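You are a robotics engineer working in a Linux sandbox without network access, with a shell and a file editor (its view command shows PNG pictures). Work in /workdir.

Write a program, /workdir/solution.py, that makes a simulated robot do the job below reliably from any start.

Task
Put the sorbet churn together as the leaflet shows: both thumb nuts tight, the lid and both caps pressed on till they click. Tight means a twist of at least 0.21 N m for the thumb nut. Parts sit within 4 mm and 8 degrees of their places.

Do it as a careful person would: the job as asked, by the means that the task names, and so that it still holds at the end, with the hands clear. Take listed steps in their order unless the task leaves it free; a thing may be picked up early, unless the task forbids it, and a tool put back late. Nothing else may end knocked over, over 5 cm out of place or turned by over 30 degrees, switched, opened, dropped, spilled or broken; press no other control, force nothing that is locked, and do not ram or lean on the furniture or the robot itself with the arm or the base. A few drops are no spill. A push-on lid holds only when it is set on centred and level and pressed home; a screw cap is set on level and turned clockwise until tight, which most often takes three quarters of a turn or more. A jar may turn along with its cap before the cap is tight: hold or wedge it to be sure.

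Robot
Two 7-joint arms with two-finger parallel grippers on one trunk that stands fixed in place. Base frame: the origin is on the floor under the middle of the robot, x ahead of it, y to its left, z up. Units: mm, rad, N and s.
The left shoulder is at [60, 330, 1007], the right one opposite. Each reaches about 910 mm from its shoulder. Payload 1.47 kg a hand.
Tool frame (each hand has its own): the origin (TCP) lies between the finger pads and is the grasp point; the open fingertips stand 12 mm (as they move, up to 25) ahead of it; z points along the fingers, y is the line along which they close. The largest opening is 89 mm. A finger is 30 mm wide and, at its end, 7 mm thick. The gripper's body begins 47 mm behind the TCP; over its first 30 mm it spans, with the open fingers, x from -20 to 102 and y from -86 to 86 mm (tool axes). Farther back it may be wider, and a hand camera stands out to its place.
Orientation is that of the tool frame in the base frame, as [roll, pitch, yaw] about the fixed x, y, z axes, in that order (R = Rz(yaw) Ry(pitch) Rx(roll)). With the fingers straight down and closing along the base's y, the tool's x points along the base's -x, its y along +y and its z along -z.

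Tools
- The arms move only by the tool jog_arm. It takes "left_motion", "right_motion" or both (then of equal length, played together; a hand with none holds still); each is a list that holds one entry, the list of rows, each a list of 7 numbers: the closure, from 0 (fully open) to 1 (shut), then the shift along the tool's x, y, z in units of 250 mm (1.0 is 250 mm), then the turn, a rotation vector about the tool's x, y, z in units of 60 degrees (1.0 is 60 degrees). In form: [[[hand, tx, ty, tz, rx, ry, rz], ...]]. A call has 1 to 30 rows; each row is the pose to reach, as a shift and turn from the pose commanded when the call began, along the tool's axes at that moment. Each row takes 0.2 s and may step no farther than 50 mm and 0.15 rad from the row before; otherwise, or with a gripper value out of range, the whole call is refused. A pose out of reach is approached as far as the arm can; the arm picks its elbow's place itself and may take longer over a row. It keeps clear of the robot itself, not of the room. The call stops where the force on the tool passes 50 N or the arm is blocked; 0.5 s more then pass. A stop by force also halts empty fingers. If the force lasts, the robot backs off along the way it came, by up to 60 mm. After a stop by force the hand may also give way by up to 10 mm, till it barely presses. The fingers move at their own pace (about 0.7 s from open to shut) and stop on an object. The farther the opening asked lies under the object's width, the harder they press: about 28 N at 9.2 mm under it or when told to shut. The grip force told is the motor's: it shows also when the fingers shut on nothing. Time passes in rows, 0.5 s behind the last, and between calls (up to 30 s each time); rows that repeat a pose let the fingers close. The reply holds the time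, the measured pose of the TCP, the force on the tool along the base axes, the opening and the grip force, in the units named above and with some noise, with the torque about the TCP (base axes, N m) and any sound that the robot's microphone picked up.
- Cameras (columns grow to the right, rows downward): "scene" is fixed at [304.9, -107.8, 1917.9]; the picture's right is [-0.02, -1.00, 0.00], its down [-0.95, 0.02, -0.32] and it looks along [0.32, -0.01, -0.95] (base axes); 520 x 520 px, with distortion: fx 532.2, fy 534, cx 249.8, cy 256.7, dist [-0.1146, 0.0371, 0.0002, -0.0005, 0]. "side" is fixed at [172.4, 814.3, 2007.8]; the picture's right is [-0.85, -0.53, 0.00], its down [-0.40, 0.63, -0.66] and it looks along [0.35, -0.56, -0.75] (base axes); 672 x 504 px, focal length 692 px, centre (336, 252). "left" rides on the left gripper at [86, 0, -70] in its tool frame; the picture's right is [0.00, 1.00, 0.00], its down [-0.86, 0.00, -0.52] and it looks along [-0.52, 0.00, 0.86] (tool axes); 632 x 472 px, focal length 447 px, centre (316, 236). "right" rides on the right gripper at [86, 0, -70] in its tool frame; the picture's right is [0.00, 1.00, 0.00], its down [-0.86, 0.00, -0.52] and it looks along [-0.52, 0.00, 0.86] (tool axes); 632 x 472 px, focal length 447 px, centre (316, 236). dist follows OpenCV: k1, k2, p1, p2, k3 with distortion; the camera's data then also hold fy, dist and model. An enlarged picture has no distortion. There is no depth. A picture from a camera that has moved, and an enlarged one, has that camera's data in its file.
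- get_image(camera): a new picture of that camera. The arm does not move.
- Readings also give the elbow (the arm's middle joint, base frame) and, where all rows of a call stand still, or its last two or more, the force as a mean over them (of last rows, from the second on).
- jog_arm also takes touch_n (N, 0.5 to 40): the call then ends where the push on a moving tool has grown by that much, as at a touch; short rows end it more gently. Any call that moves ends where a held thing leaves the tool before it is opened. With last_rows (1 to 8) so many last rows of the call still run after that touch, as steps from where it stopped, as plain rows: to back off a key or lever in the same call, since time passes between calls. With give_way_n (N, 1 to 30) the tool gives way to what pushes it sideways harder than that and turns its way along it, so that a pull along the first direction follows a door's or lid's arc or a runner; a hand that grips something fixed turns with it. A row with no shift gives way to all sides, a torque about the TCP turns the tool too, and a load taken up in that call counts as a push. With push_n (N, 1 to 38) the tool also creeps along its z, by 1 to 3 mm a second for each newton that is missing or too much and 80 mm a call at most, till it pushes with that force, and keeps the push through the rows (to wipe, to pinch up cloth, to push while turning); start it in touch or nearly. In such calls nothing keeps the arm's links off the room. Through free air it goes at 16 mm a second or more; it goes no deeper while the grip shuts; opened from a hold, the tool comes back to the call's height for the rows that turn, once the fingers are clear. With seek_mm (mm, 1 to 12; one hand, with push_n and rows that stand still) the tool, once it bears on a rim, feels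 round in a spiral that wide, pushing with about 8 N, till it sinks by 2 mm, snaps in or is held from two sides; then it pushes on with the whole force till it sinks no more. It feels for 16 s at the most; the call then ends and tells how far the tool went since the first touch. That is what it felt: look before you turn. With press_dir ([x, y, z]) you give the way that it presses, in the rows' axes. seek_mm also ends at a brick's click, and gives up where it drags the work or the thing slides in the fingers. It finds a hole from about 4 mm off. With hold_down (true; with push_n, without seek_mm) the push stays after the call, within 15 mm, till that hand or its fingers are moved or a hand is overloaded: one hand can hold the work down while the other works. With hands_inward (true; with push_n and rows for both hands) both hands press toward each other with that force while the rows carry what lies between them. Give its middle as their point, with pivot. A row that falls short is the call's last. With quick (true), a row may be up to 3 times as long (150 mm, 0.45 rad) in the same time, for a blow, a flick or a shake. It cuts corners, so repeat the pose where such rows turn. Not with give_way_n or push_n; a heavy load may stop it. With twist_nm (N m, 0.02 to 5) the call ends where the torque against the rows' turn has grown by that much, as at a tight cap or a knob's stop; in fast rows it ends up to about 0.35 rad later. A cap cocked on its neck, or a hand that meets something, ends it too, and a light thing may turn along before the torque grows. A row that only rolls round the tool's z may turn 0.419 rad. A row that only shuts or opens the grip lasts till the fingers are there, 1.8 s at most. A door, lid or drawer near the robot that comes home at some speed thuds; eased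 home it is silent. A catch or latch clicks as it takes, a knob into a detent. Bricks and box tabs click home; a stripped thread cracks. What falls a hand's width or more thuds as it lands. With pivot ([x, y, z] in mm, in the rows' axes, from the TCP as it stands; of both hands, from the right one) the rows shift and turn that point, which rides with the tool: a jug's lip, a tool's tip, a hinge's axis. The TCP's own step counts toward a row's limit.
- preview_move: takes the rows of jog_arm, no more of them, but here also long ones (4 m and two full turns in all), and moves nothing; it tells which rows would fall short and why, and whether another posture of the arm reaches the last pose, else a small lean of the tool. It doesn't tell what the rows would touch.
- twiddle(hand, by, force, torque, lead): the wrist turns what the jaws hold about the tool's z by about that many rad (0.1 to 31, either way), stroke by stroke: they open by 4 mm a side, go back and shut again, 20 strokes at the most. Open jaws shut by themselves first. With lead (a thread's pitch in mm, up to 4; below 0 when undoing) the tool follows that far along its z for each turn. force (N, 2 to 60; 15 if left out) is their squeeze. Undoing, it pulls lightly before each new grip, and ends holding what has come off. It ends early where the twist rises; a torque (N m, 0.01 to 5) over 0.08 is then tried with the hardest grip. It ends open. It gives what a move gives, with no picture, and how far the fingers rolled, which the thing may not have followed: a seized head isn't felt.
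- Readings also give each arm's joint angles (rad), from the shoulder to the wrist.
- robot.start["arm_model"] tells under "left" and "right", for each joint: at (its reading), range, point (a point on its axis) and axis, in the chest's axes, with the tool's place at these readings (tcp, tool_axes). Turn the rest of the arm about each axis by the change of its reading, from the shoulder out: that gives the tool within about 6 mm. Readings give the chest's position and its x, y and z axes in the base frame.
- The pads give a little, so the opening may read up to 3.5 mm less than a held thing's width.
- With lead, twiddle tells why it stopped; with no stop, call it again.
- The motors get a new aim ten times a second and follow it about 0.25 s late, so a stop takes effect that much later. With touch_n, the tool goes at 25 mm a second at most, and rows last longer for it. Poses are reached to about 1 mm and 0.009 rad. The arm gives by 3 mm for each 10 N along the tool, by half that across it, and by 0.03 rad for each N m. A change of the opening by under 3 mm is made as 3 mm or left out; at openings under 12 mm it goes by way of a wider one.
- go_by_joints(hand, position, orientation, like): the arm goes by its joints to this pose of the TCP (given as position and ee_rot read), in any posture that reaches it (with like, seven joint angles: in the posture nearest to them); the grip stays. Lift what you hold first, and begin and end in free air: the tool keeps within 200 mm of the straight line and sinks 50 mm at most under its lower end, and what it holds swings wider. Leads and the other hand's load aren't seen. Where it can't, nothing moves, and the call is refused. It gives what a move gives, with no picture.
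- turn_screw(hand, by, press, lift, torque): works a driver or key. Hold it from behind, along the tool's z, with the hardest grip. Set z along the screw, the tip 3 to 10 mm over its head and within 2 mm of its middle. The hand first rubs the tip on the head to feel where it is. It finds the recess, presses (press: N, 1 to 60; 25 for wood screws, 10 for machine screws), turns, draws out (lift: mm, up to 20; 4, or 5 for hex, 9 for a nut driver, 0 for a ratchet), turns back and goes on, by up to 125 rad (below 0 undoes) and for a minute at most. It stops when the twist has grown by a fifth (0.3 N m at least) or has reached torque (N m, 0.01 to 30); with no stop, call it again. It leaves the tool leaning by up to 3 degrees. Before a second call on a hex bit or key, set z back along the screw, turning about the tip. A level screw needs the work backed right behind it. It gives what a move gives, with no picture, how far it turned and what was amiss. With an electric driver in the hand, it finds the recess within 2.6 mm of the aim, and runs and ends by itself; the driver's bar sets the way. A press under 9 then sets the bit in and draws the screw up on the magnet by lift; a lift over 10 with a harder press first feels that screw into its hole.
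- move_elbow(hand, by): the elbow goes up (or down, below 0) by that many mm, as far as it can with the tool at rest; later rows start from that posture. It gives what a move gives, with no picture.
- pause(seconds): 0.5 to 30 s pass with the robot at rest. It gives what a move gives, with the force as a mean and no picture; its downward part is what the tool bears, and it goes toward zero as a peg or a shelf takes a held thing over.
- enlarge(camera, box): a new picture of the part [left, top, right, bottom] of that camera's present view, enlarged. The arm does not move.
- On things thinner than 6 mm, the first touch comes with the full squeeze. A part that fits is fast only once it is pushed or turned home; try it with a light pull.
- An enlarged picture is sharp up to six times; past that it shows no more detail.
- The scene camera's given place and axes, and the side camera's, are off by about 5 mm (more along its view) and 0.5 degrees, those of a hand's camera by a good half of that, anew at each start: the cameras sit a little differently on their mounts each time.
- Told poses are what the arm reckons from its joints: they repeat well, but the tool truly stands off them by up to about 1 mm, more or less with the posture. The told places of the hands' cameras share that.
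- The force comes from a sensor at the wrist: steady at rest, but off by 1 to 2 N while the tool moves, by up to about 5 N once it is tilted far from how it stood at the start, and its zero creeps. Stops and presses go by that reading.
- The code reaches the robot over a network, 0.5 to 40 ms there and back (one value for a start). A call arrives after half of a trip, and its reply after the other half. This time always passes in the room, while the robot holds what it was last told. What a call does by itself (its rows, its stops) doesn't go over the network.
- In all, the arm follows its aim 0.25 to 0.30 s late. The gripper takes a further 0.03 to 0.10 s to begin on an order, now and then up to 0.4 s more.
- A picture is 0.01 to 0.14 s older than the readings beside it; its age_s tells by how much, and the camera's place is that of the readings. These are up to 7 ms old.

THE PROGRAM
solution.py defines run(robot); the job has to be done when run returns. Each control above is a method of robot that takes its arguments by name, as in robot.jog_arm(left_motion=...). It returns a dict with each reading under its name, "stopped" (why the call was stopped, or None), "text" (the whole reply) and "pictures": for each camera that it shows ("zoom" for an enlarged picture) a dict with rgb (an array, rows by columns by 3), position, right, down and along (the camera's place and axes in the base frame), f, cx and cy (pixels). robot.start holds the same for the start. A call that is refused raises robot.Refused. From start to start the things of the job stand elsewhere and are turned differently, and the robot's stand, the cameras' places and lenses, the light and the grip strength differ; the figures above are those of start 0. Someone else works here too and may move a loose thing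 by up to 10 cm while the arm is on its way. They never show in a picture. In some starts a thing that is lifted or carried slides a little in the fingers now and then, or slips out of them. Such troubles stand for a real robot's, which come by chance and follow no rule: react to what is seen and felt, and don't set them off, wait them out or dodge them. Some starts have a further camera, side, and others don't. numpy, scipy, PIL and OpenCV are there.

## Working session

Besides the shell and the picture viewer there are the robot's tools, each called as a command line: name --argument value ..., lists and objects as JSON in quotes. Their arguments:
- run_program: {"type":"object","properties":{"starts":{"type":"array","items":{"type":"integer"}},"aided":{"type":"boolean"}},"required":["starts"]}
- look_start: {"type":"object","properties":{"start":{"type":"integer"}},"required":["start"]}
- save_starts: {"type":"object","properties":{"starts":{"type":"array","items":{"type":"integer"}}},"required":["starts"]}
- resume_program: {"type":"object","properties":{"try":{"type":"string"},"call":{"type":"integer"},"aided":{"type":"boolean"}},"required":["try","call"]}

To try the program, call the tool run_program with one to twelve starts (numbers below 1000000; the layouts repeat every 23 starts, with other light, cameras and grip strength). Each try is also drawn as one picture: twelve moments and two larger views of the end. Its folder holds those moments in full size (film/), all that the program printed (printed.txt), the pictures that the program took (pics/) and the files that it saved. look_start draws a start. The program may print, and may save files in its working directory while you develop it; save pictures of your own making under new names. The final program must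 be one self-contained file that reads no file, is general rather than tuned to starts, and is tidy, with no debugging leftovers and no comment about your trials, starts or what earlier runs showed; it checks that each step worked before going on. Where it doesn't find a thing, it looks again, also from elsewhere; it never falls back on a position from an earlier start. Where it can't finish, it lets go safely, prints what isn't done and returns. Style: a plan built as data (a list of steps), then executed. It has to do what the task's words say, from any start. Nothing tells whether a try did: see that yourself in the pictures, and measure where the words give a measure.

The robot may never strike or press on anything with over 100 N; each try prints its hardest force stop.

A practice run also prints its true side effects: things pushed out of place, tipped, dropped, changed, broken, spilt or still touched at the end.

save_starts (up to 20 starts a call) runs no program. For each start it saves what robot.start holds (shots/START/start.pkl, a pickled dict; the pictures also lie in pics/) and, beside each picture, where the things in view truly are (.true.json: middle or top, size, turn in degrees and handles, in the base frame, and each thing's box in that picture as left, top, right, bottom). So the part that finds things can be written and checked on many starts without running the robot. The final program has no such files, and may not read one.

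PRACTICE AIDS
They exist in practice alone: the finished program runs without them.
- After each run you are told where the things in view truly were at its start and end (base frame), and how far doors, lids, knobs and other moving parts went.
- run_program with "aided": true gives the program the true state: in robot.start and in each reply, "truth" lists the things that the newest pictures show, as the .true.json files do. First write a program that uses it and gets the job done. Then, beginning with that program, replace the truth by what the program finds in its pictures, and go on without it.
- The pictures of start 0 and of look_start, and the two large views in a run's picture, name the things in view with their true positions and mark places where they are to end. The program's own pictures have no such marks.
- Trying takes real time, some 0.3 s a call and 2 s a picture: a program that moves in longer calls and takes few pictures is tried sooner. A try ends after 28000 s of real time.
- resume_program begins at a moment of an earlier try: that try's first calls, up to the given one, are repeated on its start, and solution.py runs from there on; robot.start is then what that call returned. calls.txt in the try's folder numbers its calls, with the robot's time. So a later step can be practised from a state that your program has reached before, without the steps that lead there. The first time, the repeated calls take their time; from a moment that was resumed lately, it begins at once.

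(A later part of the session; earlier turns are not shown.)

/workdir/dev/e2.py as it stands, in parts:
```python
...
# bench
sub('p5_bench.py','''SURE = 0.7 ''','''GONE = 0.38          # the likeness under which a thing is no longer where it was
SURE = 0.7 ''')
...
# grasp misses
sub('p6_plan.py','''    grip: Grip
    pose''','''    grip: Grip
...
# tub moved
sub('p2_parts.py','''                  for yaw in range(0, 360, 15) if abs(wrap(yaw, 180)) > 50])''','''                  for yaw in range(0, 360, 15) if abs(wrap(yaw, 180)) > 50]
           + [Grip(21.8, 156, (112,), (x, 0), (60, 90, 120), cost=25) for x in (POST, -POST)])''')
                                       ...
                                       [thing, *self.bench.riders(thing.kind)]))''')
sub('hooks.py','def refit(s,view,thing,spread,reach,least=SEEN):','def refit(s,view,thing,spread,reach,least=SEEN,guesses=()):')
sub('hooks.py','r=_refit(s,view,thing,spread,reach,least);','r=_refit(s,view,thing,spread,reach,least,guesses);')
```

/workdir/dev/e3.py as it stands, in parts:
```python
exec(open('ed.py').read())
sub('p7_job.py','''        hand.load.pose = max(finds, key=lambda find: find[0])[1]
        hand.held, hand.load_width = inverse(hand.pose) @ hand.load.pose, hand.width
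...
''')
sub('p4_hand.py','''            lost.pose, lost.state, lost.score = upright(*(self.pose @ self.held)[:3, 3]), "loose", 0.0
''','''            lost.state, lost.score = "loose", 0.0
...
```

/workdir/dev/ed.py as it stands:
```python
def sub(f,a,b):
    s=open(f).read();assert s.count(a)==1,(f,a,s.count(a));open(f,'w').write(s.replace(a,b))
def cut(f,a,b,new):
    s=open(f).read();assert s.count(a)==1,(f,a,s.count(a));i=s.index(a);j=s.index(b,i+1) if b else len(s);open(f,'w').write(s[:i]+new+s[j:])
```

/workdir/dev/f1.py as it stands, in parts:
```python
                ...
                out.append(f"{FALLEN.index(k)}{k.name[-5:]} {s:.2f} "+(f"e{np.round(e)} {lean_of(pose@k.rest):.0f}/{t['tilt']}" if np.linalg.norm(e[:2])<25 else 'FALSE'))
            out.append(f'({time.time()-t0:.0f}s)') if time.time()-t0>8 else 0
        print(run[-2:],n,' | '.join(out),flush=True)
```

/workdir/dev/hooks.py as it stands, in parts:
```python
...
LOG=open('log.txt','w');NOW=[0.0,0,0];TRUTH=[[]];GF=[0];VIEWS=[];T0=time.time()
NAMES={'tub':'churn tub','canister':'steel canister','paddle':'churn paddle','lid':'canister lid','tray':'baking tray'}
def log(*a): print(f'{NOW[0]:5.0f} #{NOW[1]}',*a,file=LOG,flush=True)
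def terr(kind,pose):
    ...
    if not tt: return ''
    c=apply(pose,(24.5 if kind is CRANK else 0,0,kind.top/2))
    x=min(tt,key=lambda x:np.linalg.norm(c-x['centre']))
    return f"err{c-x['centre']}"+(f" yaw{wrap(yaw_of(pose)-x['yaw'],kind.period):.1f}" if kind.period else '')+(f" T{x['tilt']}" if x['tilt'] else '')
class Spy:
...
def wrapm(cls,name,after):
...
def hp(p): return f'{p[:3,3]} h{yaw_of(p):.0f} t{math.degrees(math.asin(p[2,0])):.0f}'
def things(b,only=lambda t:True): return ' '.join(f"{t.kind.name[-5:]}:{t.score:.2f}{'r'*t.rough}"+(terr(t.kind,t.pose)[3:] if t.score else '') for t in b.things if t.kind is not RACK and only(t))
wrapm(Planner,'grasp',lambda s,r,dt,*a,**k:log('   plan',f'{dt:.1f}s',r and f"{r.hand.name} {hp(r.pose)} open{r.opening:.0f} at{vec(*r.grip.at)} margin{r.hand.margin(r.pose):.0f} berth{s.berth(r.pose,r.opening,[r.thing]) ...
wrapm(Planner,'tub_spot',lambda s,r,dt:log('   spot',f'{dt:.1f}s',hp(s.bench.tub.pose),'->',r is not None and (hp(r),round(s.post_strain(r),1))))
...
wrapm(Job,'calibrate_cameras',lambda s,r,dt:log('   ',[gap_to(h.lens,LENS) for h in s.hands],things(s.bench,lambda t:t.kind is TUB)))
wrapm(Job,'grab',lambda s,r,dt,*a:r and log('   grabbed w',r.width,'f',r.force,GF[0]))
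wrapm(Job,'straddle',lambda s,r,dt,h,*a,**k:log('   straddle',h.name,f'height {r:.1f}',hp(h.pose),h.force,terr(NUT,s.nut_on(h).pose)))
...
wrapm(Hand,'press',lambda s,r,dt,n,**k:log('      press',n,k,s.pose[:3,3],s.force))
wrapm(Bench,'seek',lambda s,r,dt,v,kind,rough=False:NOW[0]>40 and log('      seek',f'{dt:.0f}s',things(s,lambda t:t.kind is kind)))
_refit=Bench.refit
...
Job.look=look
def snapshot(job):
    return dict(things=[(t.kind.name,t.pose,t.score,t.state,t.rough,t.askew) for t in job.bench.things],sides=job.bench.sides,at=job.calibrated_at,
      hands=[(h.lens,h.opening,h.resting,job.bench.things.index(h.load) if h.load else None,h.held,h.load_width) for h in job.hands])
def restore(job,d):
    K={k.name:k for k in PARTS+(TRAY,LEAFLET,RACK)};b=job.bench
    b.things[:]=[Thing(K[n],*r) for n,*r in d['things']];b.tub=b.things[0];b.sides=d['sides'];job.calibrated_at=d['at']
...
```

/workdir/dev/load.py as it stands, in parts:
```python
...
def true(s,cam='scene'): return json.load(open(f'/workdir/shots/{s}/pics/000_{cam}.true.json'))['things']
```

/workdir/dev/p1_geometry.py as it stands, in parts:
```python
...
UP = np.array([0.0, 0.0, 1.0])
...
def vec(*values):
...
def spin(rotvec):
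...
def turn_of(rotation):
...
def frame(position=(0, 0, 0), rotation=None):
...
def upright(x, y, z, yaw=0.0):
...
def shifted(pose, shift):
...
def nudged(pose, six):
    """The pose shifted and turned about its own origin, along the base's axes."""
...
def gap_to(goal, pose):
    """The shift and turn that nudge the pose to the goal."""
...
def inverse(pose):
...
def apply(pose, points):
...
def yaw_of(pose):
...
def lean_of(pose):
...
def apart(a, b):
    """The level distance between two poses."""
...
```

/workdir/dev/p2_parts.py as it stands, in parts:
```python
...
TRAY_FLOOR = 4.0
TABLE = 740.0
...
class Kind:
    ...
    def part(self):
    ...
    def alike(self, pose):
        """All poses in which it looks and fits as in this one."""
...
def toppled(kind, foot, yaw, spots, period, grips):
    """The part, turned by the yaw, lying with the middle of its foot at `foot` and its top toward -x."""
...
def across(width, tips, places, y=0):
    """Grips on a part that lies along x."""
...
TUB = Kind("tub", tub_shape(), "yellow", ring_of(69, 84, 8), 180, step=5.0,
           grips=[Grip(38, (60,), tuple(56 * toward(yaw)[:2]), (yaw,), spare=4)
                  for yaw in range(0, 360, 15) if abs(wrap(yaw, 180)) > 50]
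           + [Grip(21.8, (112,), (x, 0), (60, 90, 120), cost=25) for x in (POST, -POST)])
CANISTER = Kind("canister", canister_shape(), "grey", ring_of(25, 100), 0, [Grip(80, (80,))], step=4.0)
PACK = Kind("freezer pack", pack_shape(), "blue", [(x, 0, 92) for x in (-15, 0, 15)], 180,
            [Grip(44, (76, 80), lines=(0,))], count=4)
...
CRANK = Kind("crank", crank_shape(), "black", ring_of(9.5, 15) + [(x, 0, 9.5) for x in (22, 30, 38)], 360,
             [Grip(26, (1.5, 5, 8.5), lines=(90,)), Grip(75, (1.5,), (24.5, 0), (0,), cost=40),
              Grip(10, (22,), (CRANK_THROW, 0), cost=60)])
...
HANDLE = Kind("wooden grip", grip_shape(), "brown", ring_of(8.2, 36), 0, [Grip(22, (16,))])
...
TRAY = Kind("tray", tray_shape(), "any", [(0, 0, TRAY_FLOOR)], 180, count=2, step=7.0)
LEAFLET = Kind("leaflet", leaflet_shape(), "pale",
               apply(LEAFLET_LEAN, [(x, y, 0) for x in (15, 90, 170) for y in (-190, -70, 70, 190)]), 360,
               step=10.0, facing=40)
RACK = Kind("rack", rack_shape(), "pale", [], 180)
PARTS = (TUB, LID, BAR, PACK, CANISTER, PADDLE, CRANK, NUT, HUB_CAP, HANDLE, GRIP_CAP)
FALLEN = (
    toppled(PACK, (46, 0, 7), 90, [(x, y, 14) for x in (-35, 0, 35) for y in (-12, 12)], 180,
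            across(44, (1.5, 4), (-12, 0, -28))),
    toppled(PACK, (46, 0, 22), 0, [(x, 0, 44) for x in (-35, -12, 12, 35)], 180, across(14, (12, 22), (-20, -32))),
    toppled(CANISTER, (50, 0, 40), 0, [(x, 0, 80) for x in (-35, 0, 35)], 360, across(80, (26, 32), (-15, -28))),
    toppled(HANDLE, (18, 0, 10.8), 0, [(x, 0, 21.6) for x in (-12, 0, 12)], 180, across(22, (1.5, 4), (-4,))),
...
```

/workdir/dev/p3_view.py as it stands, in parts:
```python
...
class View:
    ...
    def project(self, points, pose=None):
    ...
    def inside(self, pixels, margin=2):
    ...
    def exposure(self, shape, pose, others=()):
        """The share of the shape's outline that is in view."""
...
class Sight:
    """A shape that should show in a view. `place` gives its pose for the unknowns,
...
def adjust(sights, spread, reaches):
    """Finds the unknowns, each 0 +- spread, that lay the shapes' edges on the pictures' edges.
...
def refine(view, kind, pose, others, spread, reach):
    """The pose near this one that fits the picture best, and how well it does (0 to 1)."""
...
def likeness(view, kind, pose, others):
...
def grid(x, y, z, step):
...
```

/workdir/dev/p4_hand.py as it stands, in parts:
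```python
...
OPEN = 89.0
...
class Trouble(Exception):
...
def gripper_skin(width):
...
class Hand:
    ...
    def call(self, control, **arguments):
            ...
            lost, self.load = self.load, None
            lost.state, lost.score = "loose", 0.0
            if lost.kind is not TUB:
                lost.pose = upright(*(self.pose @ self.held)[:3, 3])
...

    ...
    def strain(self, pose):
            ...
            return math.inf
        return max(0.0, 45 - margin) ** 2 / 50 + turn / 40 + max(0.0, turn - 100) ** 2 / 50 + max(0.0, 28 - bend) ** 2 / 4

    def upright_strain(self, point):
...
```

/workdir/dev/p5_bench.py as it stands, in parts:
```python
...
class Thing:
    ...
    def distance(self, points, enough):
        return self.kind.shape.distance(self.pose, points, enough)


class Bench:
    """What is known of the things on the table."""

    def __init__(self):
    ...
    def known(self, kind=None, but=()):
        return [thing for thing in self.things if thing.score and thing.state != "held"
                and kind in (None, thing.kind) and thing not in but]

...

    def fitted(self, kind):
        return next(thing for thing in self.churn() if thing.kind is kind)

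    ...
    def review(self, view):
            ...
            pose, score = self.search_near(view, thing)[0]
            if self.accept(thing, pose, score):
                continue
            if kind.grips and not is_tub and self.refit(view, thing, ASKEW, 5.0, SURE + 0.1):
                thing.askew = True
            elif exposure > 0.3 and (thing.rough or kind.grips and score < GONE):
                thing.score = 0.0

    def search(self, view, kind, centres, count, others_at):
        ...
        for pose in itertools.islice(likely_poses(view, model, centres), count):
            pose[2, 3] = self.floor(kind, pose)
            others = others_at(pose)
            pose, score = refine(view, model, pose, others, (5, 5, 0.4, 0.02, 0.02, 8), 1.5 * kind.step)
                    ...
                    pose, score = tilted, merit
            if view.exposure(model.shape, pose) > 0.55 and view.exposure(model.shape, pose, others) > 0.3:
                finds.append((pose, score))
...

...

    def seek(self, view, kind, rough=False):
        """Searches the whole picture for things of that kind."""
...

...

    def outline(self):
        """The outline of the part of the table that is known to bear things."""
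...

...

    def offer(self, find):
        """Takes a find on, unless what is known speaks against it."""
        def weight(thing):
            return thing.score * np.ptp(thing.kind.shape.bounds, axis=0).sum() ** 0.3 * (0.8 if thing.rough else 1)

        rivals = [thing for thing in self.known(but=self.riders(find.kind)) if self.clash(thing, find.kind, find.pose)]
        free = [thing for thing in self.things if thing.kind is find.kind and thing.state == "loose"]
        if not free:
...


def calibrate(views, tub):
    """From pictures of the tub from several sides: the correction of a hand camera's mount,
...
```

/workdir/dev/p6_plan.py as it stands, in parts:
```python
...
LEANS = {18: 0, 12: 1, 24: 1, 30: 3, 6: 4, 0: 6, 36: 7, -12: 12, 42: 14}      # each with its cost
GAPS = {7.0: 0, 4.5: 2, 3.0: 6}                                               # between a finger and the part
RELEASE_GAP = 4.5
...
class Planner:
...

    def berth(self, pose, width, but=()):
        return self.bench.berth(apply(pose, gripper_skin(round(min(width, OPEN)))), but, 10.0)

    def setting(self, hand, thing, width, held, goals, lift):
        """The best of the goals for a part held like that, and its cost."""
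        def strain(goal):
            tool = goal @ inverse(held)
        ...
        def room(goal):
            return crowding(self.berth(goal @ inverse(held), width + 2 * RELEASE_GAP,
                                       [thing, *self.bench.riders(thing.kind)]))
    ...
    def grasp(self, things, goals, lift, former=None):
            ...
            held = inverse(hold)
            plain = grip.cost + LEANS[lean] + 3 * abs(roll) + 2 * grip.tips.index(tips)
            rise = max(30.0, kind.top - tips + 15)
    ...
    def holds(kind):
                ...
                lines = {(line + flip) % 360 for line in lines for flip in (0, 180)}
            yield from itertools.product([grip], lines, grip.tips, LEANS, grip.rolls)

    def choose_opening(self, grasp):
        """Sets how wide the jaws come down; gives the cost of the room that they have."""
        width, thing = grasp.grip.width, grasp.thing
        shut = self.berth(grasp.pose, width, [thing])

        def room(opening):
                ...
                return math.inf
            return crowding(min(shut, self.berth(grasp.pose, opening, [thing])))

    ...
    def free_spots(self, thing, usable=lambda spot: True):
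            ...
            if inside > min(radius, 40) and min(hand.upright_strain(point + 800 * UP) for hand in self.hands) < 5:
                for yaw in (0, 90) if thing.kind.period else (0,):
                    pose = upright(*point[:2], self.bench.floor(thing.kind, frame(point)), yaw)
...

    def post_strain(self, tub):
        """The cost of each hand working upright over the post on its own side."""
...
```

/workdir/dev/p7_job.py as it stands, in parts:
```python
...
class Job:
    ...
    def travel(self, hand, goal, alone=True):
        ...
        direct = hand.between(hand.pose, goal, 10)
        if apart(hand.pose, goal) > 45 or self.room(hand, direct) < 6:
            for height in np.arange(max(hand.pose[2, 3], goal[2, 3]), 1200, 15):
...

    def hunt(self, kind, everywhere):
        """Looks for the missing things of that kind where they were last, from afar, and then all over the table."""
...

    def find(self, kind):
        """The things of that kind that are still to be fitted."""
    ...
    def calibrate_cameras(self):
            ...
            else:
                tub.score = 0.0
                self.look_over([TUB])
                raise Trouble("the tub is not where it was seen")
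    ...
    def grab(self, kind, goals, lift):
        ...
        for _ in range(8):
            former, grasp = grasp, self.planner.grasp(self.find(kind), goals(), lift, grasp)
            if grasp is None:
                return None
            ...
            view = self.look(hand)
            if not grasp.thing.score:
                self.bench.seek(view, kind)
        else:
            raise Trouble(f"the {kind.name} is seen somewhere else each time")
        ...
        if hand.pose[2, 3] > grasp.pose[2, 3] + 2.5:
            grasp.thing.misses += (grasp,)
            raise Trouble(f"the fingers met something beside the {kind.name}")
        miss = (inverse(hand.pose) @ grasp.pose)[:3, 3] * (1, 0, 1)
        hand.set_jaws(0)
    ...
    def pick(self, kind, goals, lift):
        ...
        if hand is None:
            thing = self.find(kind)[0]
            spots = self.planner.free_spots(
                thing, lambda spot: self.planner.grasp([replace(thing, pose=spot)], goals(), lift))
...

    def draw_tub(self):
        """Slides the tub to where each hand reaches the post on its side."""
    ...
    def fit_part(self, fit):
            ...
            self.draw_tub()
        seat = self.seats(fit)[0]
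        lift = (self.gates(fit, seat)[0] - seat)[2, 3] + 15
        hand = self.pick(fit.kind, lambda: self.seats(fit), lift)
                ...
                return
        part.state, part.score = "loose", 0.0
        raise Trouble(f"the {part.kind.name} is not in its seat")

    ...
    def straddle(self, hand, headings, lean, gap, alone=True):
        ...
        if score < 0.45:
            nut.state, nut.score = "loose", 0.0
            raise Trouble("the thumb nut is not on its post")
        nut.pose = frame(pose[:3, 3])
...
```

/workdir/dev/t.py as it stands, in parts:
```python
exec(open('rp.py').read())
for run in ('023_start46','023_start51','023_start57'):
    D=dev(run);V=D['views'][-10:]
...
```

```bash
cat /tmp/a.txt /tmp/b.txt; ls /tmp/bash_jobs.1000/9d7fbc039e59; ps aux | grep f1.py | head -3
```

```text
51 0 0 pack 0.90 e[ 1.  3. -2.] 101/79 | 0 pack 0.79 e[ 2.  4. -4.] 96/89 | 0 pack 0.74 FALSE | 0 pack 0.67 FALSE | 1 pack 0.61 e[-14.   1.   5.] 90/79 | 2ister 0.77 FALSE | 2ister 0.76 FALSE | 2ister 0.71 FALSE | 2ister 0.70 FALSE | 2ister 0.66 FALSE | 2ister 0.63 FALSE | (15s) | 4crank 0.68 FALSE | 4crank 0.60 FALSE | (8s) | 5crank 0.72 FALSE | 5crank 0.65 FALSE | 5crank 0.58 FALSE | (8s)
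51 1 0 pack 0.94 e[ 1. -1. -6.] 103/79 | 0 pack 0.72 e[ 1.  1. -1.] 92/89 | 1 pack 0.74 e[-5. 13. 14.] 93/89 | 1 pack 0.57 e[ 10.  -7. -23.] 96/0 | 1 pack 0.56 e[ 8. 16.  6.] 76/89 | 2ister 0.68 FALSE | 2ister 0.62 FALSE | 2ister 0.61 FALSE | 2ister 0.57 FALSE | (21s) | 3 grip 0.70 FALSE | 3 grip 0.68 FALSE | 3 grip 0.62 FALSE | 3 grip 0.60 FALSE | 3 grip 0.56 FALSE | 4crank 0.62 FALSE | 4crank 0.55 FALSE | (10s) | (10s)
51 2 0 pack 0.83 e[ 1. -0. -1.] 90/89 | 0 pack 0.66 e[ 14.  18. -10.] 90/79 | 0 pack 0.61 FALSE | 0 pack 0.58 FALSE | 1 pack 0.88 FALSE | 1 pack 0.72 FALSE | 1 pack 0.60 FALSE | 1 pack 0.60 e[-4. 13.  8.] 91/89 | 1 pack 0.60 FALSE | 1 pack 0.57 FALSE | 2ister 0.64 FALSE | 2ister 0.64 FALSE | 2ister 0.63 FALSE | (17s) | 3 grip 0.99 e[-0.  2. -3.] 92/90 | 3 grip 0.63 FALSE | 3 grip 0.60 FALSE | 3 grip 0.60 FALSE | 3 grip 0.56 FALSE | (8s) | (13s)
51 3 2ister 0.80 FALSE | (20s) | 3 grip 0.95 e[-0. -1.  1.] 90/90 | 3 grip 0.68 FALSE | 3 grip 0.67 FALSE | 4crank 0.61 FALSE | (9s) | (8s)
51 4 2ister 0.87 FALSE | 2ister 0.79 FALSE | 2ister 0.55 FALSE | (17s) | 3 grip 0.96 e[1. 0. 1.] 90/90 | (11s) | 5crank 0.61 FALSE | (10s)
51 5 0 pack 0.96 e[-2.  3. -4.] 101/79 | 0 pack 0.76 e[-1.  8. -4.] 91/89 | 0 pack 0.73 FALSE | 0 pack 0.63 e[ -1.  14. -10.] 90/79 | 1 pack 0.71 FALSE | 1 pack 0.61 e[ 8. -0.  5.] 102/79 | 1 pack 0.56 e[ -3.  15. -24.] 88/0 | 2ister 0.86 e[ 0.  0. -0.] 90/90 | 2ister 0.66 FALSE | 2ister 0.64 FALSE | (21s) | (11s) | (9s)
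51 6 0 pack 0.98 e[ -4.  -2. -10.] 102/79 | 0 pack 0.75 FALSE | 0 pack 0.68 e[-3.  0. -5.] 92/89 | 0 pack 0.67 FALSE | 0 pack 0.60 FALSE | 1 pack 0.77 e[-20.  -7. -23.] 86/0 | 1 pack 0.67 e[-16. -13. -24.] 90/0 | 2ister 0.76 FALSE | 2ister 0.56 FALSE | (19s) | 3 grip 0.68 FALSE | (11s) | (10s)
51 7 0 pack 0.75 e[-4. -7. -9.] 94/89 | 0 pack 0.65 e[ 11.  17. -14.] 98/79 | 0 pack 0.58 FALSE | 1 pack 0.65 e[ 1. -1.  5.] 93/89 | 2ister 0.72 FALSE | 2ister 0.68 FALSE | 2ister 0.65 FALSE | 2ister 0.62 FALSE | 2ister 0.60 FALSE | 2ister 0.58 FALSE | 2ister 0.56 FALSE | (19s) | 3 grip 0.78 e[-0. -1.  1.] 90/90 | 3 grip 0.71 FALSE | 3 grip 0.68 FALSE | 3 grip 0.64 FALSE | 3 grip 0.63 FALSE | 3 grip 0.59 FALSE | 4crank 0.69 FALSE | (10s) | (10s)
51 8 2ister 0.69 FALSE | 2ister 0.62 FALSE | 2ister 0.57 FALSE | (15s) | 3 grip 0.98 e[1. 0. 2.] 87/90 | 3 grip 0.63 e[16. -1.  2.] 88/90 | 3 grip 0.60 FALSE | (9s)
51 9 2ister 0.83 FALSE | 2ister 0.81 FALSE | 2ister 0.78 FALSE | 2ister 0.63 FALSE | 2ister 0.56 FALSE | (16s) | 3 grip 0.87 FALSE | 3 grip 0.65 FALSE | (12s) | (9s)
57 0 0 pack 0.96 e[-1.  3. -5.] 83/82 | 0 pack 0.94 e[ 2.  2. -6.] 96/86 | 0 pack 0.65 FALSE | 0 pack 0.64 FALSE | 0 pack 0.57 e[ -9. -18.  -8.] 88/82 | 1 pack 0.59 e[13. -8.  9.] 90/86 | 1 pack 0.57 e[4. 1. 5.] 92/82 | 2ister 0.69 FALSE | 2ister 0.66 FALSE | 2ister 0.64 FALSE | 2ister 0.63 FALSE | (14s) | 3 grip 0.67 FALSE | 3 grip 0.65 FALSE | 3 grip 0.62 FALSE | 3 grip 0.60 FALSE | 3 grip 0.57 FALSE
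57 1 0 pack 0.98 e[ 1. -0. -2.] 93/86 | 0 pack 0.94 e[-1. -1. -4.] 82/82 | 0 pack 0.72 e[-18.  10. -39.] 100/9 | 0 pack 0.67 FALSE | 0 pack 0.59 e[ -2. -17. -40.] 95/0 | 0 pack 0.57 e[17. 15. -7.] 94/86 | 1 pack 0.85 e[ 2. -1.  3.] 93/86 | 1 pack 0.64 e[15. -2.  7.] 90/82 | 1 pack 0.59 e[-9.  7.  6.] 94/86 | 2ister 0.82 FALSE | 2ister 0.66 FALSE | 2ister 0.61 FALSE | 2ister 0.60 FALSE | (15s) | 3 grip 0.71 FALSE | 3 grip 0.68 FALSE | 3 grip 0.67 FALSE | 3 grip 0.61 FALSE | (9s) | (10s)
57 2 2ister 0.63 FALSE | 2ister 0.60 FALSE | 2ister 0.58 FALSE | (18s) | 3 grip 0.85 e[ 0.  1. -4.] 93/90 | 3 grip 0.67 FALSE | 3 grip 0.66 FALSE | 3 grip 0.65 FALSE | 3 grip 0.63 FALSE | 5crank 0.56 FALSE
57 3 2ister 0.65 FALSE | 2ister 0.64 FALSE | 2ister 0.60 FALSE | (17s) | 3 grip 0.96 e[-0. -0. -0.] 86/90 | 3 grip 0.67 FALSE | (9s) | (10s)
57 4 2ister 0.72 FALSE | 2ister 0.63 FALSE | 2ister 0.59 FALSE | 2ister 0.58 FALSE | 2ister 0.57 FALSE | (18s) | 3 grip 0.96 e[-1. -0.  1.] 90/90 | 3 grip 0.74 FALSE | 3 grip 0.65 FALSE | 3 grip 0.64 FALSE | 3 grip 0.55 FALSE | (8s)
57 5 0 pack 1.00 e[-0.  1. -1.] 92/86 | 0 pack 0.60 FALSE | 1 pack 0.69 FALSE | 1 pack 0.63 e[10. -6. 10.] 86/86 | 1 pack 0.62 e[-1.  3.  4.] 86/86 | 2ister 0.82 e[ 0.  0. -0.] 89/90 | 2ister 0.66 FALSE | 2ister 0.65 FALSE | 2ister 0.59 FALSE | 2ister 0.57 FALSE | (21s) | 3 grip 0.65 FALSE | (12s) | 5crank 0.69 FALSE | (9s)
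57 6 0 pack 0.98 e[-1. -1. -5.] 91/86 | 0 pack 0.75 FALSE | 0 pack 0.59 e[15. 17. -3.] 91/86 | 2ister 0.89 FALSE | 2ister 0.72 FALSE | 2ister 0.72 e[  2.  -2. -10.] 90/90 | 2ister 0.64 FALSE | (15s) | 3 grip 0.67 FALSE | 3 grip 0.62 FALSE | (10s) | (9s)
57 7 2ister 0.66 FALSE | 2ister 0.61 FALSE | 2ister 0.61 FALSE | 2ister 0.59 FALSE | 2ister 0.56 FALSE | (18s) | 3 grip 0.74 e[1. 0. 1.] 90/90 | 3 grip 0.59 FALSE | (9s) | (9s)
57 8 2ister 0.68 FALSE | 2ister 0.60 FALSE | (18s) | 3 grip 0.96 e[ 0.  0. -0.] 86/90 | 3 grip 0.72 e[17.  1.  3.] 85/90
57 9 2ister 0.74 FALSE | 2ister 0.66 FALSE | 2ister 0.61 FALSE | 2ister 0.60 FALSE | 2ister 0.59 FALSE | 2ister 0.59 FALSE | 2ister 0.56 FALSE | (16s) | 3 grip 0.66 FALSE | 3 grip 0.61 FALSE | 3 grip 0.61 FALSE
46 0 0 pack 0.93 e[ -2.   1. -10.] 79/69 | 0 pack 0.65 FALSE | 0 pack 0.64 e[ -1.  11. -16.] 86/69 | 2ister 0.66 FALSE | 2ister 0.65 FALSE | (17s) | 3 grip 0.68 FALSE | 4crank 0.56 FALSE | (10s) | (12s)
46 1 0 pack 0.86 e[-1. -1. -2.] 82/69 | 0 pack 0.85 FALSE | 0 pack 0.75 FALSE | 0 pack 0.66 e[ -3. -13.  -5.] 89/69 | 0 pack 0.59 FALSE | 1 pack 0.91 e[-23.  -9. -21.] 103/9 | 2ister 0.87 FALSE | 2ister 0.66 FALSE | 2ister 0.58 FALSE | (14s) | 3 grip 0.80 FALSE | 3 grip 0.79 FALSE | 3 grip 0.66 FALSE | 3 grip 0.63 FALSE | 3 grip 0.61 FALSE | 3 grip 0.56 FALSE | (8s)
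46 2 2ister 0.63 FALSE | 2ister 0.62 FALSE | 2ister 0.61 FALSE | 2ister 0.59 FALSE | (12s) | 3 grip 0.67 FALSE | 3 grip 0.64 FALSE | 3 grip 0.56 e[ 8.  1. -7.] 90/0 | 4crank 0.81 e[3. 1. 1.] 89/90
46 3 2ister 0.82 FALSE | 2ister 0.78 FALSE | 2ister 0.76 FALSE | 2ister 0.74 FALSE | 2ister 0.67 FALSE | (14s) | 4crank 0.93 e[ 0.  1. -1.] 90/90 | 5crank 0.59 FALSE
46 4 1 pack 0.58 FALSE | 1 pack 0.57 FALSE | 2ister 0.61 FALSE | 2ister 0.58 FALSE | 2ister 0.57 FALSE | (12s) | 4crank 0.88 e[-0.  1. -0.] 90/90
46 5 1 pack 0.73 e[-14.   4. -24.] 90/0 | 1 pack 0.57 e[  8.  -3. -23.] 94/9 | 2ister 0.58 FALSE | 2ister 0.55 FALSE | (10s) | 5crank 0.58 FALSE
46 6 0 pack 1.00 e[-2. -0. -4.] 73/69 | 0 pack 0.71 e[-14.   1. -11.] 75/69 | 1 pack 0.98 e[-3.  0. -0.] 85/69 | 1 pack 0.59 e[ 3. 17. -0.] 84/69 | 1 pack 0.58 e[18. -9.  4.] 85/69 | 2ister 0.81 FALSE | 2ister 0.66 FALSE | 2ister 0.63 FALSE | 2ister 0.56 FALSE | (9s) | 5crank 0.60 FALSE | 5crank 0.59 FALSE
46 7 2ister 0.66 FALSE | (8s) | 3 grip 0.65 FALSE | 3 grip 0.56 FALSE | 3 grip 0.56 FALSE | 4crank 0.65 FALSE | 4crank 0.64 FALSE | 5crank 0.67 FALSE | 5crank 0.65 FALSE | 5crank 0.64 FALSE | 5crank 0.61 FALSE
46 8 2ister 0.61 FALSE | 2ister 0.60 FALSE | (10s) | 3 grip 0.81 FALSE | 3 grip 0.58 FALSE | 4crank 0.92 e[ 1.  1. -0.] 90/90 | 4crank 0.58 FALSE | 4crank 0.57 FALSE | 4crank 0.55 FALSE | 5crank 0.66 FALSE | 5crank 0.61 FALSE
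46 9 2ister 0.70 FALSE | 2ister 0.64 FALSE | 2ister 0.56 FALSE | (8s) | 3 grip 0.75 FALSE | 4crank 0.61 FALSE | 5crank 0.57 FALSE
pid
rc
stderr
stdout
waiter
agent     8384  0.0  0.0   4320  2664 ?        S    00:06   0:00 grep f1.py
```

```bash
cd /workdir/dev
python3 - <<'E'
exec(open('ed.py').read())
f='p2_parts.py'
sub(f,'''    toppled(PACK, (46, 0, 22), 0, [(x, 0, 44) for x in (-35, -12, 12, 35)], 180, across(14, (12, 22), (-20, -32))),
''','')

f='p4_hand.py'
sub(f,'''            lost.state, lost.score = "loose", 0.0
            if lost.kind is not TUB:''','''            lost.forget()
            if lost.kind is not TUB:''')

f='p5_bench.py'
sub(f,'''        return self.kind.shape.distance(self.pose, points, enough)

''','''        return self.kind.shape.distance(self.pose, points, enough)

    def forget(self):
        self.kind, self.state, self.score = self.kind.part, "loose", 0.0

''')
sub(f,'''                and kind in (None, thing.kind) and thing not in but]''','''                and kind in (None, thing.kind.part) and thing not in but]''')
sub(f,'''(thing.rough or kind.grips and score < GONE):
                thing.score = 0.0''','''(thing.rough or kind.grips and score < GONE):
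                thing.forget()''')
sub(f,'''            if self.accept(thing, pose, score):
                continue
''','''            if self.accept(thing, pose, score):
                thing.askew |= kind.standing is not None
                continue
''')
cut(f,'''            pose[2, 3] = self.floor(kind, pose)
            others = others_at(pose)''','''            if view.exposure(model.shape, pose) > 0.55 and''','''            if not kind.standing:
                pose[2, 3] = self.floor(kind, pose)
            others = others_at(pose)
            pose, score = refine(view, model, pose, others, (5, 5, 0.4, 0.02, 0.02, 8), 1.5 * kind.step)
            if kind.standing:
                pose, score = refine(view, model, pose, others, TUMBLED, 2.5 * kind.step)
''')
cut(f,'''    def seek(self, view, kind, rough=False):''','''    def outline(self):''','''    def finds_in(self, view, kind):
        """What looks like that kind in the whole picture."""
        def others_at(pose):
            return self.solids(self.rivals(Thing(kind, pose)) + self.churn() * (kind is TUB))

        centres = grid(*AREA, TABLE + TRAY_FLOOR / 2, kind.step)
        if kind.standing:        # it may have landed on the tub
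            centres[np.linalg.norm((centres - self.tub.position)[:, :2], axis=1) < 70, 2] = TABLE + 105
        centres = centres[view.inside(view.project(centres), 10)]
        if kind is TRAY:
            loads = vec(*(thing.position for thing in self.known() if thing.kind not in (TUB, TRAY, LEAFLET)))
            centres = centres[(np.linalg.norm(centres[:, None] - loads.reshape(-1, 3), axis=2) < 150).sum(1) > 2]
        finds = self.search(view, kind, centres, 6 + 3 * kind.count, others_at) if len(centres) else ()
        return [Thing(kind, pose, score, rough=False) for pose, score in finds if score >= SEEN]

    def seek(self, view, kind, rough=False):
        for find in self.finds_in(view, kind):
            self.offer(replace(find, rough=rough))

    def examine(self, views, find):
        """A find of a fallen part as pictures from several sides show it."""
        kind, others, fits = find.kind, self.solids(self.rivals(find)), []
        tilts = (0, 0), (10, 0), (-10, 0), (0, 10), (0, -10)
        for yaw, tilt in itertools.product(range(0, kind.period, 180), tilts):
            start = find.pose @ frame((0, 0, 5 * any(tilt)), spin((*tilt, 0)) @ spin((0, 0, yaw)))
            sights = [Sight(view, kind.shape, lambda x, start=start: nudged(start, x), others) for view in views]
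            pose = nudged(start, adjust(sights, TUMBLED, np.geomspace(7, 0.8, 7)))
            fits.append((np.mean([likeness(view, kind, pose, others) for view in views]) - 0.02 * any(tilt), pose))
        score, pose = max(fits, key=lambda fit: fit[0])
        flat = upright(*pose[:2, 3], self.floor(kind, pose), yaw_of(pose))
        askew = np.abs(gap_to(flat, pose)).max() > 3
        return replace(find, pose=pose if askew else flat, score=score, askew=askew)

''')
sub(f,'''    def offer(self, find):
        """Takes a find on, unless what is known speaks against it."""
''','''    def rivals(self, find):
        return [thing for thing in self.known(but=self.riders(find.kind)) if self.clash(thing, find.kind, find.pose)]

    def place_for(self, find):
        """The thing that the find would be; None if what is known speaks against it."""
''')
cut(f,'''        rivals = [thing for thing in self.known(but=self.riders(find.kind)) if self.clash(thing, find.kind, find.pose)]
        free =''','''def calibrate(views, tub):''','''        rivals = self.rivals(find)
        free = [thing for thing in self.things if thing.kind.part is find.kind.part and thing.state == "loose"]
        thing = min(free, key=lambda thing: (thing not in rivals, weight(thing)), default=None)
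        if thing and all(other.state == "loose" and weight(other) < weight(find) for other in rivals + [thing]):
            return thing
        return None

    def offer(self, find):
        thing = self.place_for(find)
        if thing:
            for other in self.rivals(find):
                other.forget()
            self.put(thing, find.pose)
            thing.kind, thing.score, thing.rough, thing.askew = find.kind, find.score, find.rough, find.askew


''')

f='p6_plan.py'
sub(f,'''GAPS = {7.0''','''STEEP_LEANS = {48: 4, 54: 4, 60: 5, 66: 8}                                    # for standing a fallen part up
GAPS = {7.0''')
sub(f,'''        return self.bench.berth(apply(pose, gripper_skin(round(min(width, OPEN)))), but, 10.0)
''','''        points = apply(pose, gripper_skin(round(min(width, OPEN))))
        lowest = points[points[:, 2].argmin()]
        if lowest[2] < self.bench.floor(None, frame(lowest)) + 0.3:
            return 0.0
        return self.bench.berth(points, but, 10.0)
''')
sub(f,'''grip.cost + LEANS[lean] +''','''grip.cost + {**LEANS, **STEEP_LEANS}[lean] +''')
sub(f,'''            yield from itertools.product([grip], lines, grip.tips, LEANS, grip.rolls)''','''            leans = [*LEANS, *STEEP_LEANS] if kind.standing else LEANS
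            yield from itertools.product([grip], lines, grip.tips, leans, grip.rolls)''')
sub(f,'''                for yaw in (0, 90) if thing.kind.period else (0,):''','''                for yaw in range(0, thing.kind.period or 90, 90):''')
sub(f,'''    def post_strain(self, tub):''','''    def standing_spots(self, thing):
        """Free spots at which a hand could stand the fallen thing up."""
        kind, grip = thing.kind, thing.kind.grips[0]
        held = inverse(hold_pose(grip, 90, grip.tips[0], 60, 0)) @ kind.rest
        return self.free_spots(replace(thing, kind=kind.standing), lambda spot: any(
            self.setting(hand, thing, grip.width, held, kind.standing.alike(spot), 30)[1] < 12 for hand in self.hands))

    def post_strain(self, tub):''')

f='p7_job.py'
sub(f,'''        if apart(hand.pose, goal) > 45 or self.room(hand, direct) < 6:''','''        low = min(self.lowest(hand, pose) for pose in direct) < TABLE + 12
        if low or apart(hand.pose, goal) > 45 or self.room(hand, direct) < 6:''')
cut(f,'''    def hunt(self, kind, everywhere):''','''    def find(self, kind):''','''    def look_for(self, kind, point):
        """Seeks a thing round that point. What looks like it fallen over is viewed from both its ends."""
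        view = self.look_down(point)
        self.bench.seek(view, kind)
        finds = [find for fallen in FALLEN if fallen.part is kind and self.bench.doubtful(kind)
                 for find in self.bench.finds_in(view, fallen) if find.score > SURE]
        finds, seen = sorted(finds, key=lambda find: -find.score), []
        for find in finds:
            fresh = len(seen) < 3 and all(apart(find.pose, pose) > 25 for pose in seen)
            if fresh and self.bench.place_for(find):
                seen.append(find.pose)
                views = [self.look_down(end) for end in apply(find.pose, [(90, 0, 0), (-90, 0, 0)])]
                find = self.bench.examine([view, *views], find)
                if find.score > SURE:
                    self.bench.offer(find)

    def hunt(self, kind, everywhere):
        """Looks for the missing things of that kind where they were last, from afar, and then all over the table."""
        things = [thing for thing in self.bench.things if thing.kind.part is kind]
        last = [thing.position for thing in things if not thing.score and thing.pose is not None]
        sweep = grid((620, 820), (self.bench.sides[0] + 200, self.bench.sides[1] - 150), TABLE, 190)
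        for point in [*last, None, *sweep[:len(sweep) * everywhere]]:
            if kind in self.bench.missing():
                if point is None:
                    self.look_over([kind])
                else:
                    self.look_for(kind, point)
            for thing in things:
                if thing.score and thing.rough:
                    self.look_for(kind, thing.position)

''')
sub(f,'''                tub.score = 0.0
''','''                tub.forget()
''')
sub(f,'''            former, grasp = grasp, self.planner.grasp(self.find(kind), goals(), lift, grasp)
''','''            things = [thing for thing in self.find(kind.part) if thing.kind is kind]
            if not things:
                raise Trouble(f"the {kind.name} has tumbled")
            former, grasp = grasp, self.planner.grasp(things, goals(), lift, grasp)
''')
sub(f,'''            if not grasp.thing.score:
                self.bench.seek(view, kind)
''','''            if not grasp.thing.score:
                self.bench.seek(view, kind.part)
''')
sub(f,'''            grasp.thing.misses += (grasp,)
            raise Trouble(f"the jaws did not close''','''            grasp.thing.misses += (grasp,)
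            grasp.thing.forget()
            raise Trouble(f"the jaws did not close''')
sub(f,'''            thing = self.find(kind)[0]
            spots''','''            thing = next(thing for thing in self.find(kind.part) if thing.kind is kind)
            spots''')
sub(f,'''    def draw_tub(self):''','''    def stand_up(self, thing):
        """Takes a fallen part with the hand leaning one way, and sets it upright leaning the other way."""
        kind, spots = thing.kind, self.planner.standing_spots(thing)
        hand = self.pick(kind, lambda: [spot @ inverse(kind.rest) for spot in spots], 30)
        load = hand.load
        load.kind, load.pose, hand.held = kind.standing, load.pose @ kind.rest, hand.held @ kind.rest
        self.set_down(hand, spots)
        load.forget()
        self.look_for(kind.standing, load.position)

    def draw_tub(self):''')
sub(f,'''        seat = self.seats(fit)[0]
        lift =''','''        for thing in self.find(fit.kind):
            if thing.kind.standing:
                self.stand_up(thing)
        seat = self.seats(fit)[0]
        lift =''')
sub(f,'''        part.state, part.score = "loose", 0.0
''','''        part.forget()
''')
sub(f,'''            nut.state, nut.score = "loose", 0.0
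''','''            nut.forget()
''')

f='hooks.py'
sub(f,'''    c=apply(pose,(24.5 if kind is CRANK else 0,0,kind.top/2))''','''    if kind.standing: kind,pose=kind.standing,pose@kind.rest
    c=apply(pose,(24.5 if kind is CRANK else 0,0,kind.top/2))''')
sub(f,'''(f" T{x['tilt']}" if x['tilt'] else '')''','''(f" T{x['tilt']}/{lean_of(pose):.0f}" if x['tilt'] else '')''')
sub(f,'''[(t.kind.name,t.pose,''','''[(kname(t.kind),t.pose,''')
sub(f,'''def snapshot(job):''','''def kname(k): return k.name+(str(FALLEN.index(k)) if k.standing else '')
wrapm(Bench,'examine',lambda s,r,dt,v,f:log('      EXAMINE',f'{dt:.0f}s',kname(f.kind),f'{f.score:.2f} -> {r.score:.2f}',r.position,r.askew,terr(r.kind,r.pose)))
wrapm(Job,'set_down',lambda s,r,dt,h,spots:log('   set down',hp(h.pose),h.joints))
def snapshot(job):''')
sub(f,'''K={k.name:k for k in PARTS+(TRAY,LEAFLET,RACK)}''','''K={kname(k):k for k in PARTS+FALLEN+(TRAY,LEAFLET,RACK)}''')
sub(f,'''lambda t:t.kind is kind)))''','''lambda t:t.kind.part is kind)))''')
sub(f,''''f',r.force,GF[0]))''',''''f',r.force,r.joints))''')
sub('rp.py','''K={k.name:k for k in PARTS+(TRAY,LEAFLET,RACK)}''','''K={k.name+(str(FALLEN.index(k)) if k.standing else ''):k for k in PARTS+FALLEN+(TRAY,LEAFLET,RACK)}''')
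E
./build.sh hooks.py
cat > f2.py <<'E'
exec(open('g1.py').read().split('def fitted')[0])
class R: start=start(0)
for run,kind,ns in (('023_start57',PACK,(0,1,5)),('023_start57',CANISTER,(5,6)),('023_start57',HANDLE,(3,2,8)),('023_start46',CRANK,(3,2,8)),('023_start46',PACK,(0,1,6)),('023_start51',CANISTER,(5,0,6)),('023_start51',PACK,(0,1,5))):
    D=dev(run);V=D['views'][-10:];T=[t for v in V for t in v['truth']]
    views=[replay(run,V[n]['call'],D)[0] for n in ns];b=replay(run,V[0]['call'],D)[2]
    for t in b.things:
        if t.state=='fixed' and t.kind is not RACK: t.forget()
    job=Job(R);job.planner.bench=b
    finds=sorted([f for k in FALLEN if k.part is kind for f in b.finds_in(views[0],k)],key=lambda f:-f.score);seen=[]
    for f in finds:
        if len(seen)<3 and all(apart(f.pose,p)>25 for p in seen) and f.score>.62 and b.place_for(f):
            seen.append(f.pose);t0=time.time();g=b.examine(views,f);e,tilt=terr(kind,g.pose@g.kind.rest,T)
            print(run[-2:],kind.name,f'{f.score:.2f} -> {g.score:.2f}',e,f'tilt {lean_of(g.pose@g.kind.rest):.0f}/{tilt}',g.askew,f'{time.time()-t0:.0f}s',flush=True)
            if g.score>SURE and np.linalg.norm(e)<10:
                b.offer(g);thing=[t for t in b.things if t.pose is g.pose][0];t0=time.time()
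                spots=job.planner.standing_spots(thing);goals=[s@inverse(g.kind.rest) for s in spots]
                gr=job.planner.grasp([thing],goals,30);hp=lambda p:f'{p[:3,3].round()} h{yaw_of(p):.0f} t{math.degrees(math.asin(p[2,0])):.0f}'
                if gr:
                    goal,c=job.planner.setting(gr.hand,thing,gr.grip.width,gr.held,goals,30)
                    print('    direct',gr.hand.name,hp(gr.pose),'->',hp(goal@inverse(gr.held)),f'{c:.0f} {time.time()-t0:.0f}s')
                else:
                    sp=job.planner.free_spots(thing,lambda spot:job.planner.grasp([replace(thing,pose=spot)],goals,30));gr=job.planner.grasp([thing],sp,30)
                    print('    staged',len(spots),len(sp),gr and hp(gr.pose),f'{time.time()-t0:.0f}s')
E
OMP_NUM_THREADS=1 timeout 560 python3 f2.py
```

```text
2261 ../solution.py
57 freezer pack 0.96 -> 0.88 [0.32 1.31 0.02] tilt 81/82 True 1s
    staged 12 12 [ 595. -312.  773.] h-111 t20 8s
57 freezer pack 0.94 -> 0.80 [ 0.61  0.34 -0.43] tilt 94/86 True 1s
    direct right [ 734. -320.  779.] h42 t33 -> [ 720. -245.  818.] h-90 t-60 4 1s
57 canister 0.81 -> 0.69 [-0.17  0.93  1.  ] tilt 90/90 False 1s
57 canister 0.67 -> 0.42 [ -13.1  -112.07    4.76] tilt 92/90 True 1s
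57 wooden grip 0.92 -> 0.81 [ 0.05  0.1  -0.19] tilt 86/90 True 1s
    direct left [659. 169. 773.] h-93 t58 -> [660. 209. 781.] h-90 t-36 2 2s
46 crank 0.93 -> 0.71 [ 0.66  0.5  -0.5 ] tilt 90/90 False 3s
    staged 6 6 [646. 206. 773.] h-46 t12 10s
46 freezer pack 0.89 -> 0.92 [-0.19  0.26 -0.22] tilt 70/69 True 1s
    direct right [ 630. -267.  787.] h85 t28 -> [ 720. -242.  797.] h-90 t-42 2 2s
51 canister 0.90 -> 0.79 [0.76 0.13 0.  ] tilt 90/90 False 2s
    staged 144 6 [ 767. -417.  796.] h-24 t18 24s
51 freezer pack 0.90 -> 0.73 [0.96 1.96 0.36] tilt 99/79 True 1s
    direct right [ 722. -232.  789.] h-99 t21 -> [ 720. -153.  818.] h-90 t-60 5 2s
51 freezer pack 0.80 -> 0.80 [1.11 1.17 0.5 ] tilt 91/89 True 1s
    staged 12 12 None 5s
```

```bash
cd /workdir/dev; python3 - <<'E'
exec(open('ed.py').read())
f='p5_bench.py'
sub(f,'''        """A find of a fallen part as pictures from several sides show it."""''','''        """Sets the find of a fallen part right by pictures from several sides; tells whether they bear it out."""''')
cut(f,'''            fits.append((np.mean([likeness(view, kind, pose, others)''','''    def outline(self):''','''            shown = [min(0.6, view.exposure(kind.shape, pose, others)) + 0.1 for view in views]
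            score = np.average([likeness(view, kind, pose, others) for view in views], weights=shown)
            fits.append((score - 0.02 * any(tilt), pose))
        score, pose = max(fits, key=lambda fit: fit[0])
        flat = upright(*pose[:2, 3], self.floor(kind, pose), yaw_of(pose))
        find.askew = np.abs(gap_to(flat, pose)).max() > 3
        find.pose = pose if find.askew else flat
        return score > 0.64

''')
f='p7_job.py'
sub(f,'''                find = self.bench.examine([view, *views], find)
                if find.score > SURE:
''','''                if self.bench.examine([view, *views], find):
''')
f='p4_hand.py'
sub(f,'''        return max(0.0, 45 - margin) ** 2 / 50 + turn / 40 + max(0.0, turn - 100) ** 2 / 50 + max(0.0, 28 - bend) ** 2 / 4
''','''        return (max(0.0, 45 - margin) ** 2 / 50 + turn / 40 + max(0.0, turn - 100) ** 2 / 50
                + max(0.0, 28 - bend) ** 2 / 4 + max(0.0, 180 - lean_of(pose) - 42) / 3)
''')
f='p6_plan.py'
sub(f,'''{48: 4, 54: 4, 60: 5, 66: 8}''','''{48: 4, 54: 4, 60: 4, 66: 4}''')
sub(f,'''    def berth(self, pose, width, but=()):
        points = apply(pose, gripper_skin(round(min(width, OPEN))))
        lowest = points[points[:, 2].argmin()]
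        if lowest[2] < self.bench.floor(None, frame(lowest)) + 0.3:
            return 0.0
''','''    def berth(self, hand, pose, width, but=()):
        """The room round the gripper; none if it meets the table, or the wrist meets a thing."""
        points, wrist = apply(pose, gripper_skin(round(min(width, OPEN)))), hand.shoulder + hand.wrist(pose)
        lowest = points[points[:, 2].argmin()]
        if lowest[2] < self.bench.floor(None, frame(lowest)) + 0.3:
            return 0.0
        if wrist[2] < TABLE + 250 and any(thing.distance(wrist[None], 80) < 80 for thing in self.bench.known()):
            return 0.0
''')
sub(f,'''crowding(self.berth(goal @''','''crowding(self.berth(hand, goal @''')
sub(f,'''        width, thing = grasp.grip.width, grasp.thing
        shut = self.berth(grasp.pose,''','''        hand, width, thing = grasp.hand, grasp.grip.width, grasp.thing
        shut = self.berth(hand, grasp.pose,''')
sub(f,'''min(shut, self.berth(grasp.pose,''','''min(shut, self.berth(hand, grasp.pose,''')
f='hooks.py'
sub(f,'s.berth(r.pose','s.berth(r.hand,r.pose')
sub(f,'''f'{f.score:.2f} -> {r.score:.2f}',r.position,r.askew,terr(r.kind,r.pose)))''','''f'{f.score:.2f}',r,[round(likeness(x,f.kind,f.pose,s.solids(s.rivals(f))),2) for x in v],f.position,f.askew,terr(f.kind,f.pose)))''')
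E
cat > hooks_t.py <<'E'

# ---- test plans
def drop(job,kind,share,tip):
    tub=job.bench.tub
    goals=lambda:kind.alike(upright(*tub.position[:2],900))
    hand=job.pick(kind,goals,10);thing=hand.load
    if tip:
        for lean in (48,):
            spots=job.planner.free_spots(replace(thing,kind=CANISTER),lambda s:hand.strain(tool_pose(s[:3,3]+90*UP,hand.azimuth(s)+70*hand.side,lean))<15)
            p=spots[0][:3,3];goal=tool_pose(p,hand.azimuth(spots[0])+70*hand.side,lean+18)
            goal=shifted(goal,(TABLE+22-job.lowest(hand,goal))*UP)
        job.travel(hand,goal);hand.load=None;hand.set_jaws(OPEN);hand.shift(90*UP)
    else:
        seat,_=job.planner.setting(hand,thing,hand.width,hand.held,goals(),10)
        top=hand.within_reach(shifted(hand.pose,(CLEAR_HEIGHT+5-job.lowest(hand,hand.pose))*UP));hand.go(top,30)
        over=seat@inverse(hand.held);over[2,3]=top[2,3]
        way=hand.between(hand.aim,hand.within_reach(over),40)[:30];k=int(len(way)*share);way=way[:k+3]
        rows=[vec(1-(hand.width+5)/OPEN if i>=k else 1,*s[:3,3]/250,*turn_of(s[:3,:3])/60).tolist() for i,s in enumerate(inverse(hand.aim)@p for p in way)]
        hand.load=None;hand.opening=hand.width+5
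        hand.call('jog_arm',**{hand.name+'_motion':[rows]});hand.reset()
    thing.forget();thing.pose=upright(*(hand.pose@hand.held)[:3,3])
    job.recover();tell(job,kind,'DROPPED')
def tell(job,kind,word):
    for h in job.hands: job.park(h)
    job.robot.get_image(camera='scene')
    log(word,[(np.array(x['centre']),x['tilt']) for x in TRUTH[0] if x['name']==NAMES.get(kind.name,kind.name)])
def right_it(job,kind):
    job.survey()
    for thing in job.find(kind):
        if thing.kind.standing: job.stand_up(thing)
    tell(job,kind,'RIGHTED')
Job.drop=drop;Job.right_it=right_it
_run2=run
def run(robot):
    global PLAN,attempt
    x=[t for t in robot.start['truth'] if t['name']=='churn tub'][0]['centre']
    rng=np.random.default_rng(int(x[0]));P=PLAN
    d=lambda k,tip,lo=.3,hi=.9:(f'drop {k.name}',Job.drop,k,rng.uniform(lo,hi),tip)
    if int(x[0])%2: PLAN=P[:4]+[d(CANISTER,0,.2,.5),P[5],d(PACK,0),P[6],d(CRANK,1),('right crank',Job.right_it,CRANK),P[-1]]
    else: PLAN=P[:4]+[P[5],d(PACK,0),P[6],d(PACK,0),P[7],d(HANDLE,1),('right grip',Job.right_it,HANDLE),P[-1]]
    _a=attempt
    def attempt(job,*a): _a(job,*a,tries=1 if a[0].startswith('drop') else 3);return True
    _run2(robot)
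E
./build.sh hooks.py hooks_t.py; python3 - <<'E'
exec(open('/workdir/dev/load.py').read())
print([(s,[t for t in true(s) if t['name']=='churn tub'][0].get('centre') or [t for t in true(s) if t['name']=='churn tub'][0]) for s in range(0,12)])
E
```

```text
2310 ../solution.py
[(0, [627.0, -128.0, 818.0]), (1, [758.0, 32.0, 818.0]), (2, [648.0, -65.0, 818.0]), (3, [669.0, 61.0, 818.0]), (4, [758.0, 13.0, 818.0]), (5, [678.0, -17.0, 818.0]), (6, [644.0, -13.0, 818.0]), (7, [679.0, -69.0, 818.0]), (8, [702.0, -26.0, 818.0]), (9, [717.0, -195.0, 818.0]), (10, [633.0, -137.0, 818.0]), (11, [595.0, -118.0, 818.0])]
```

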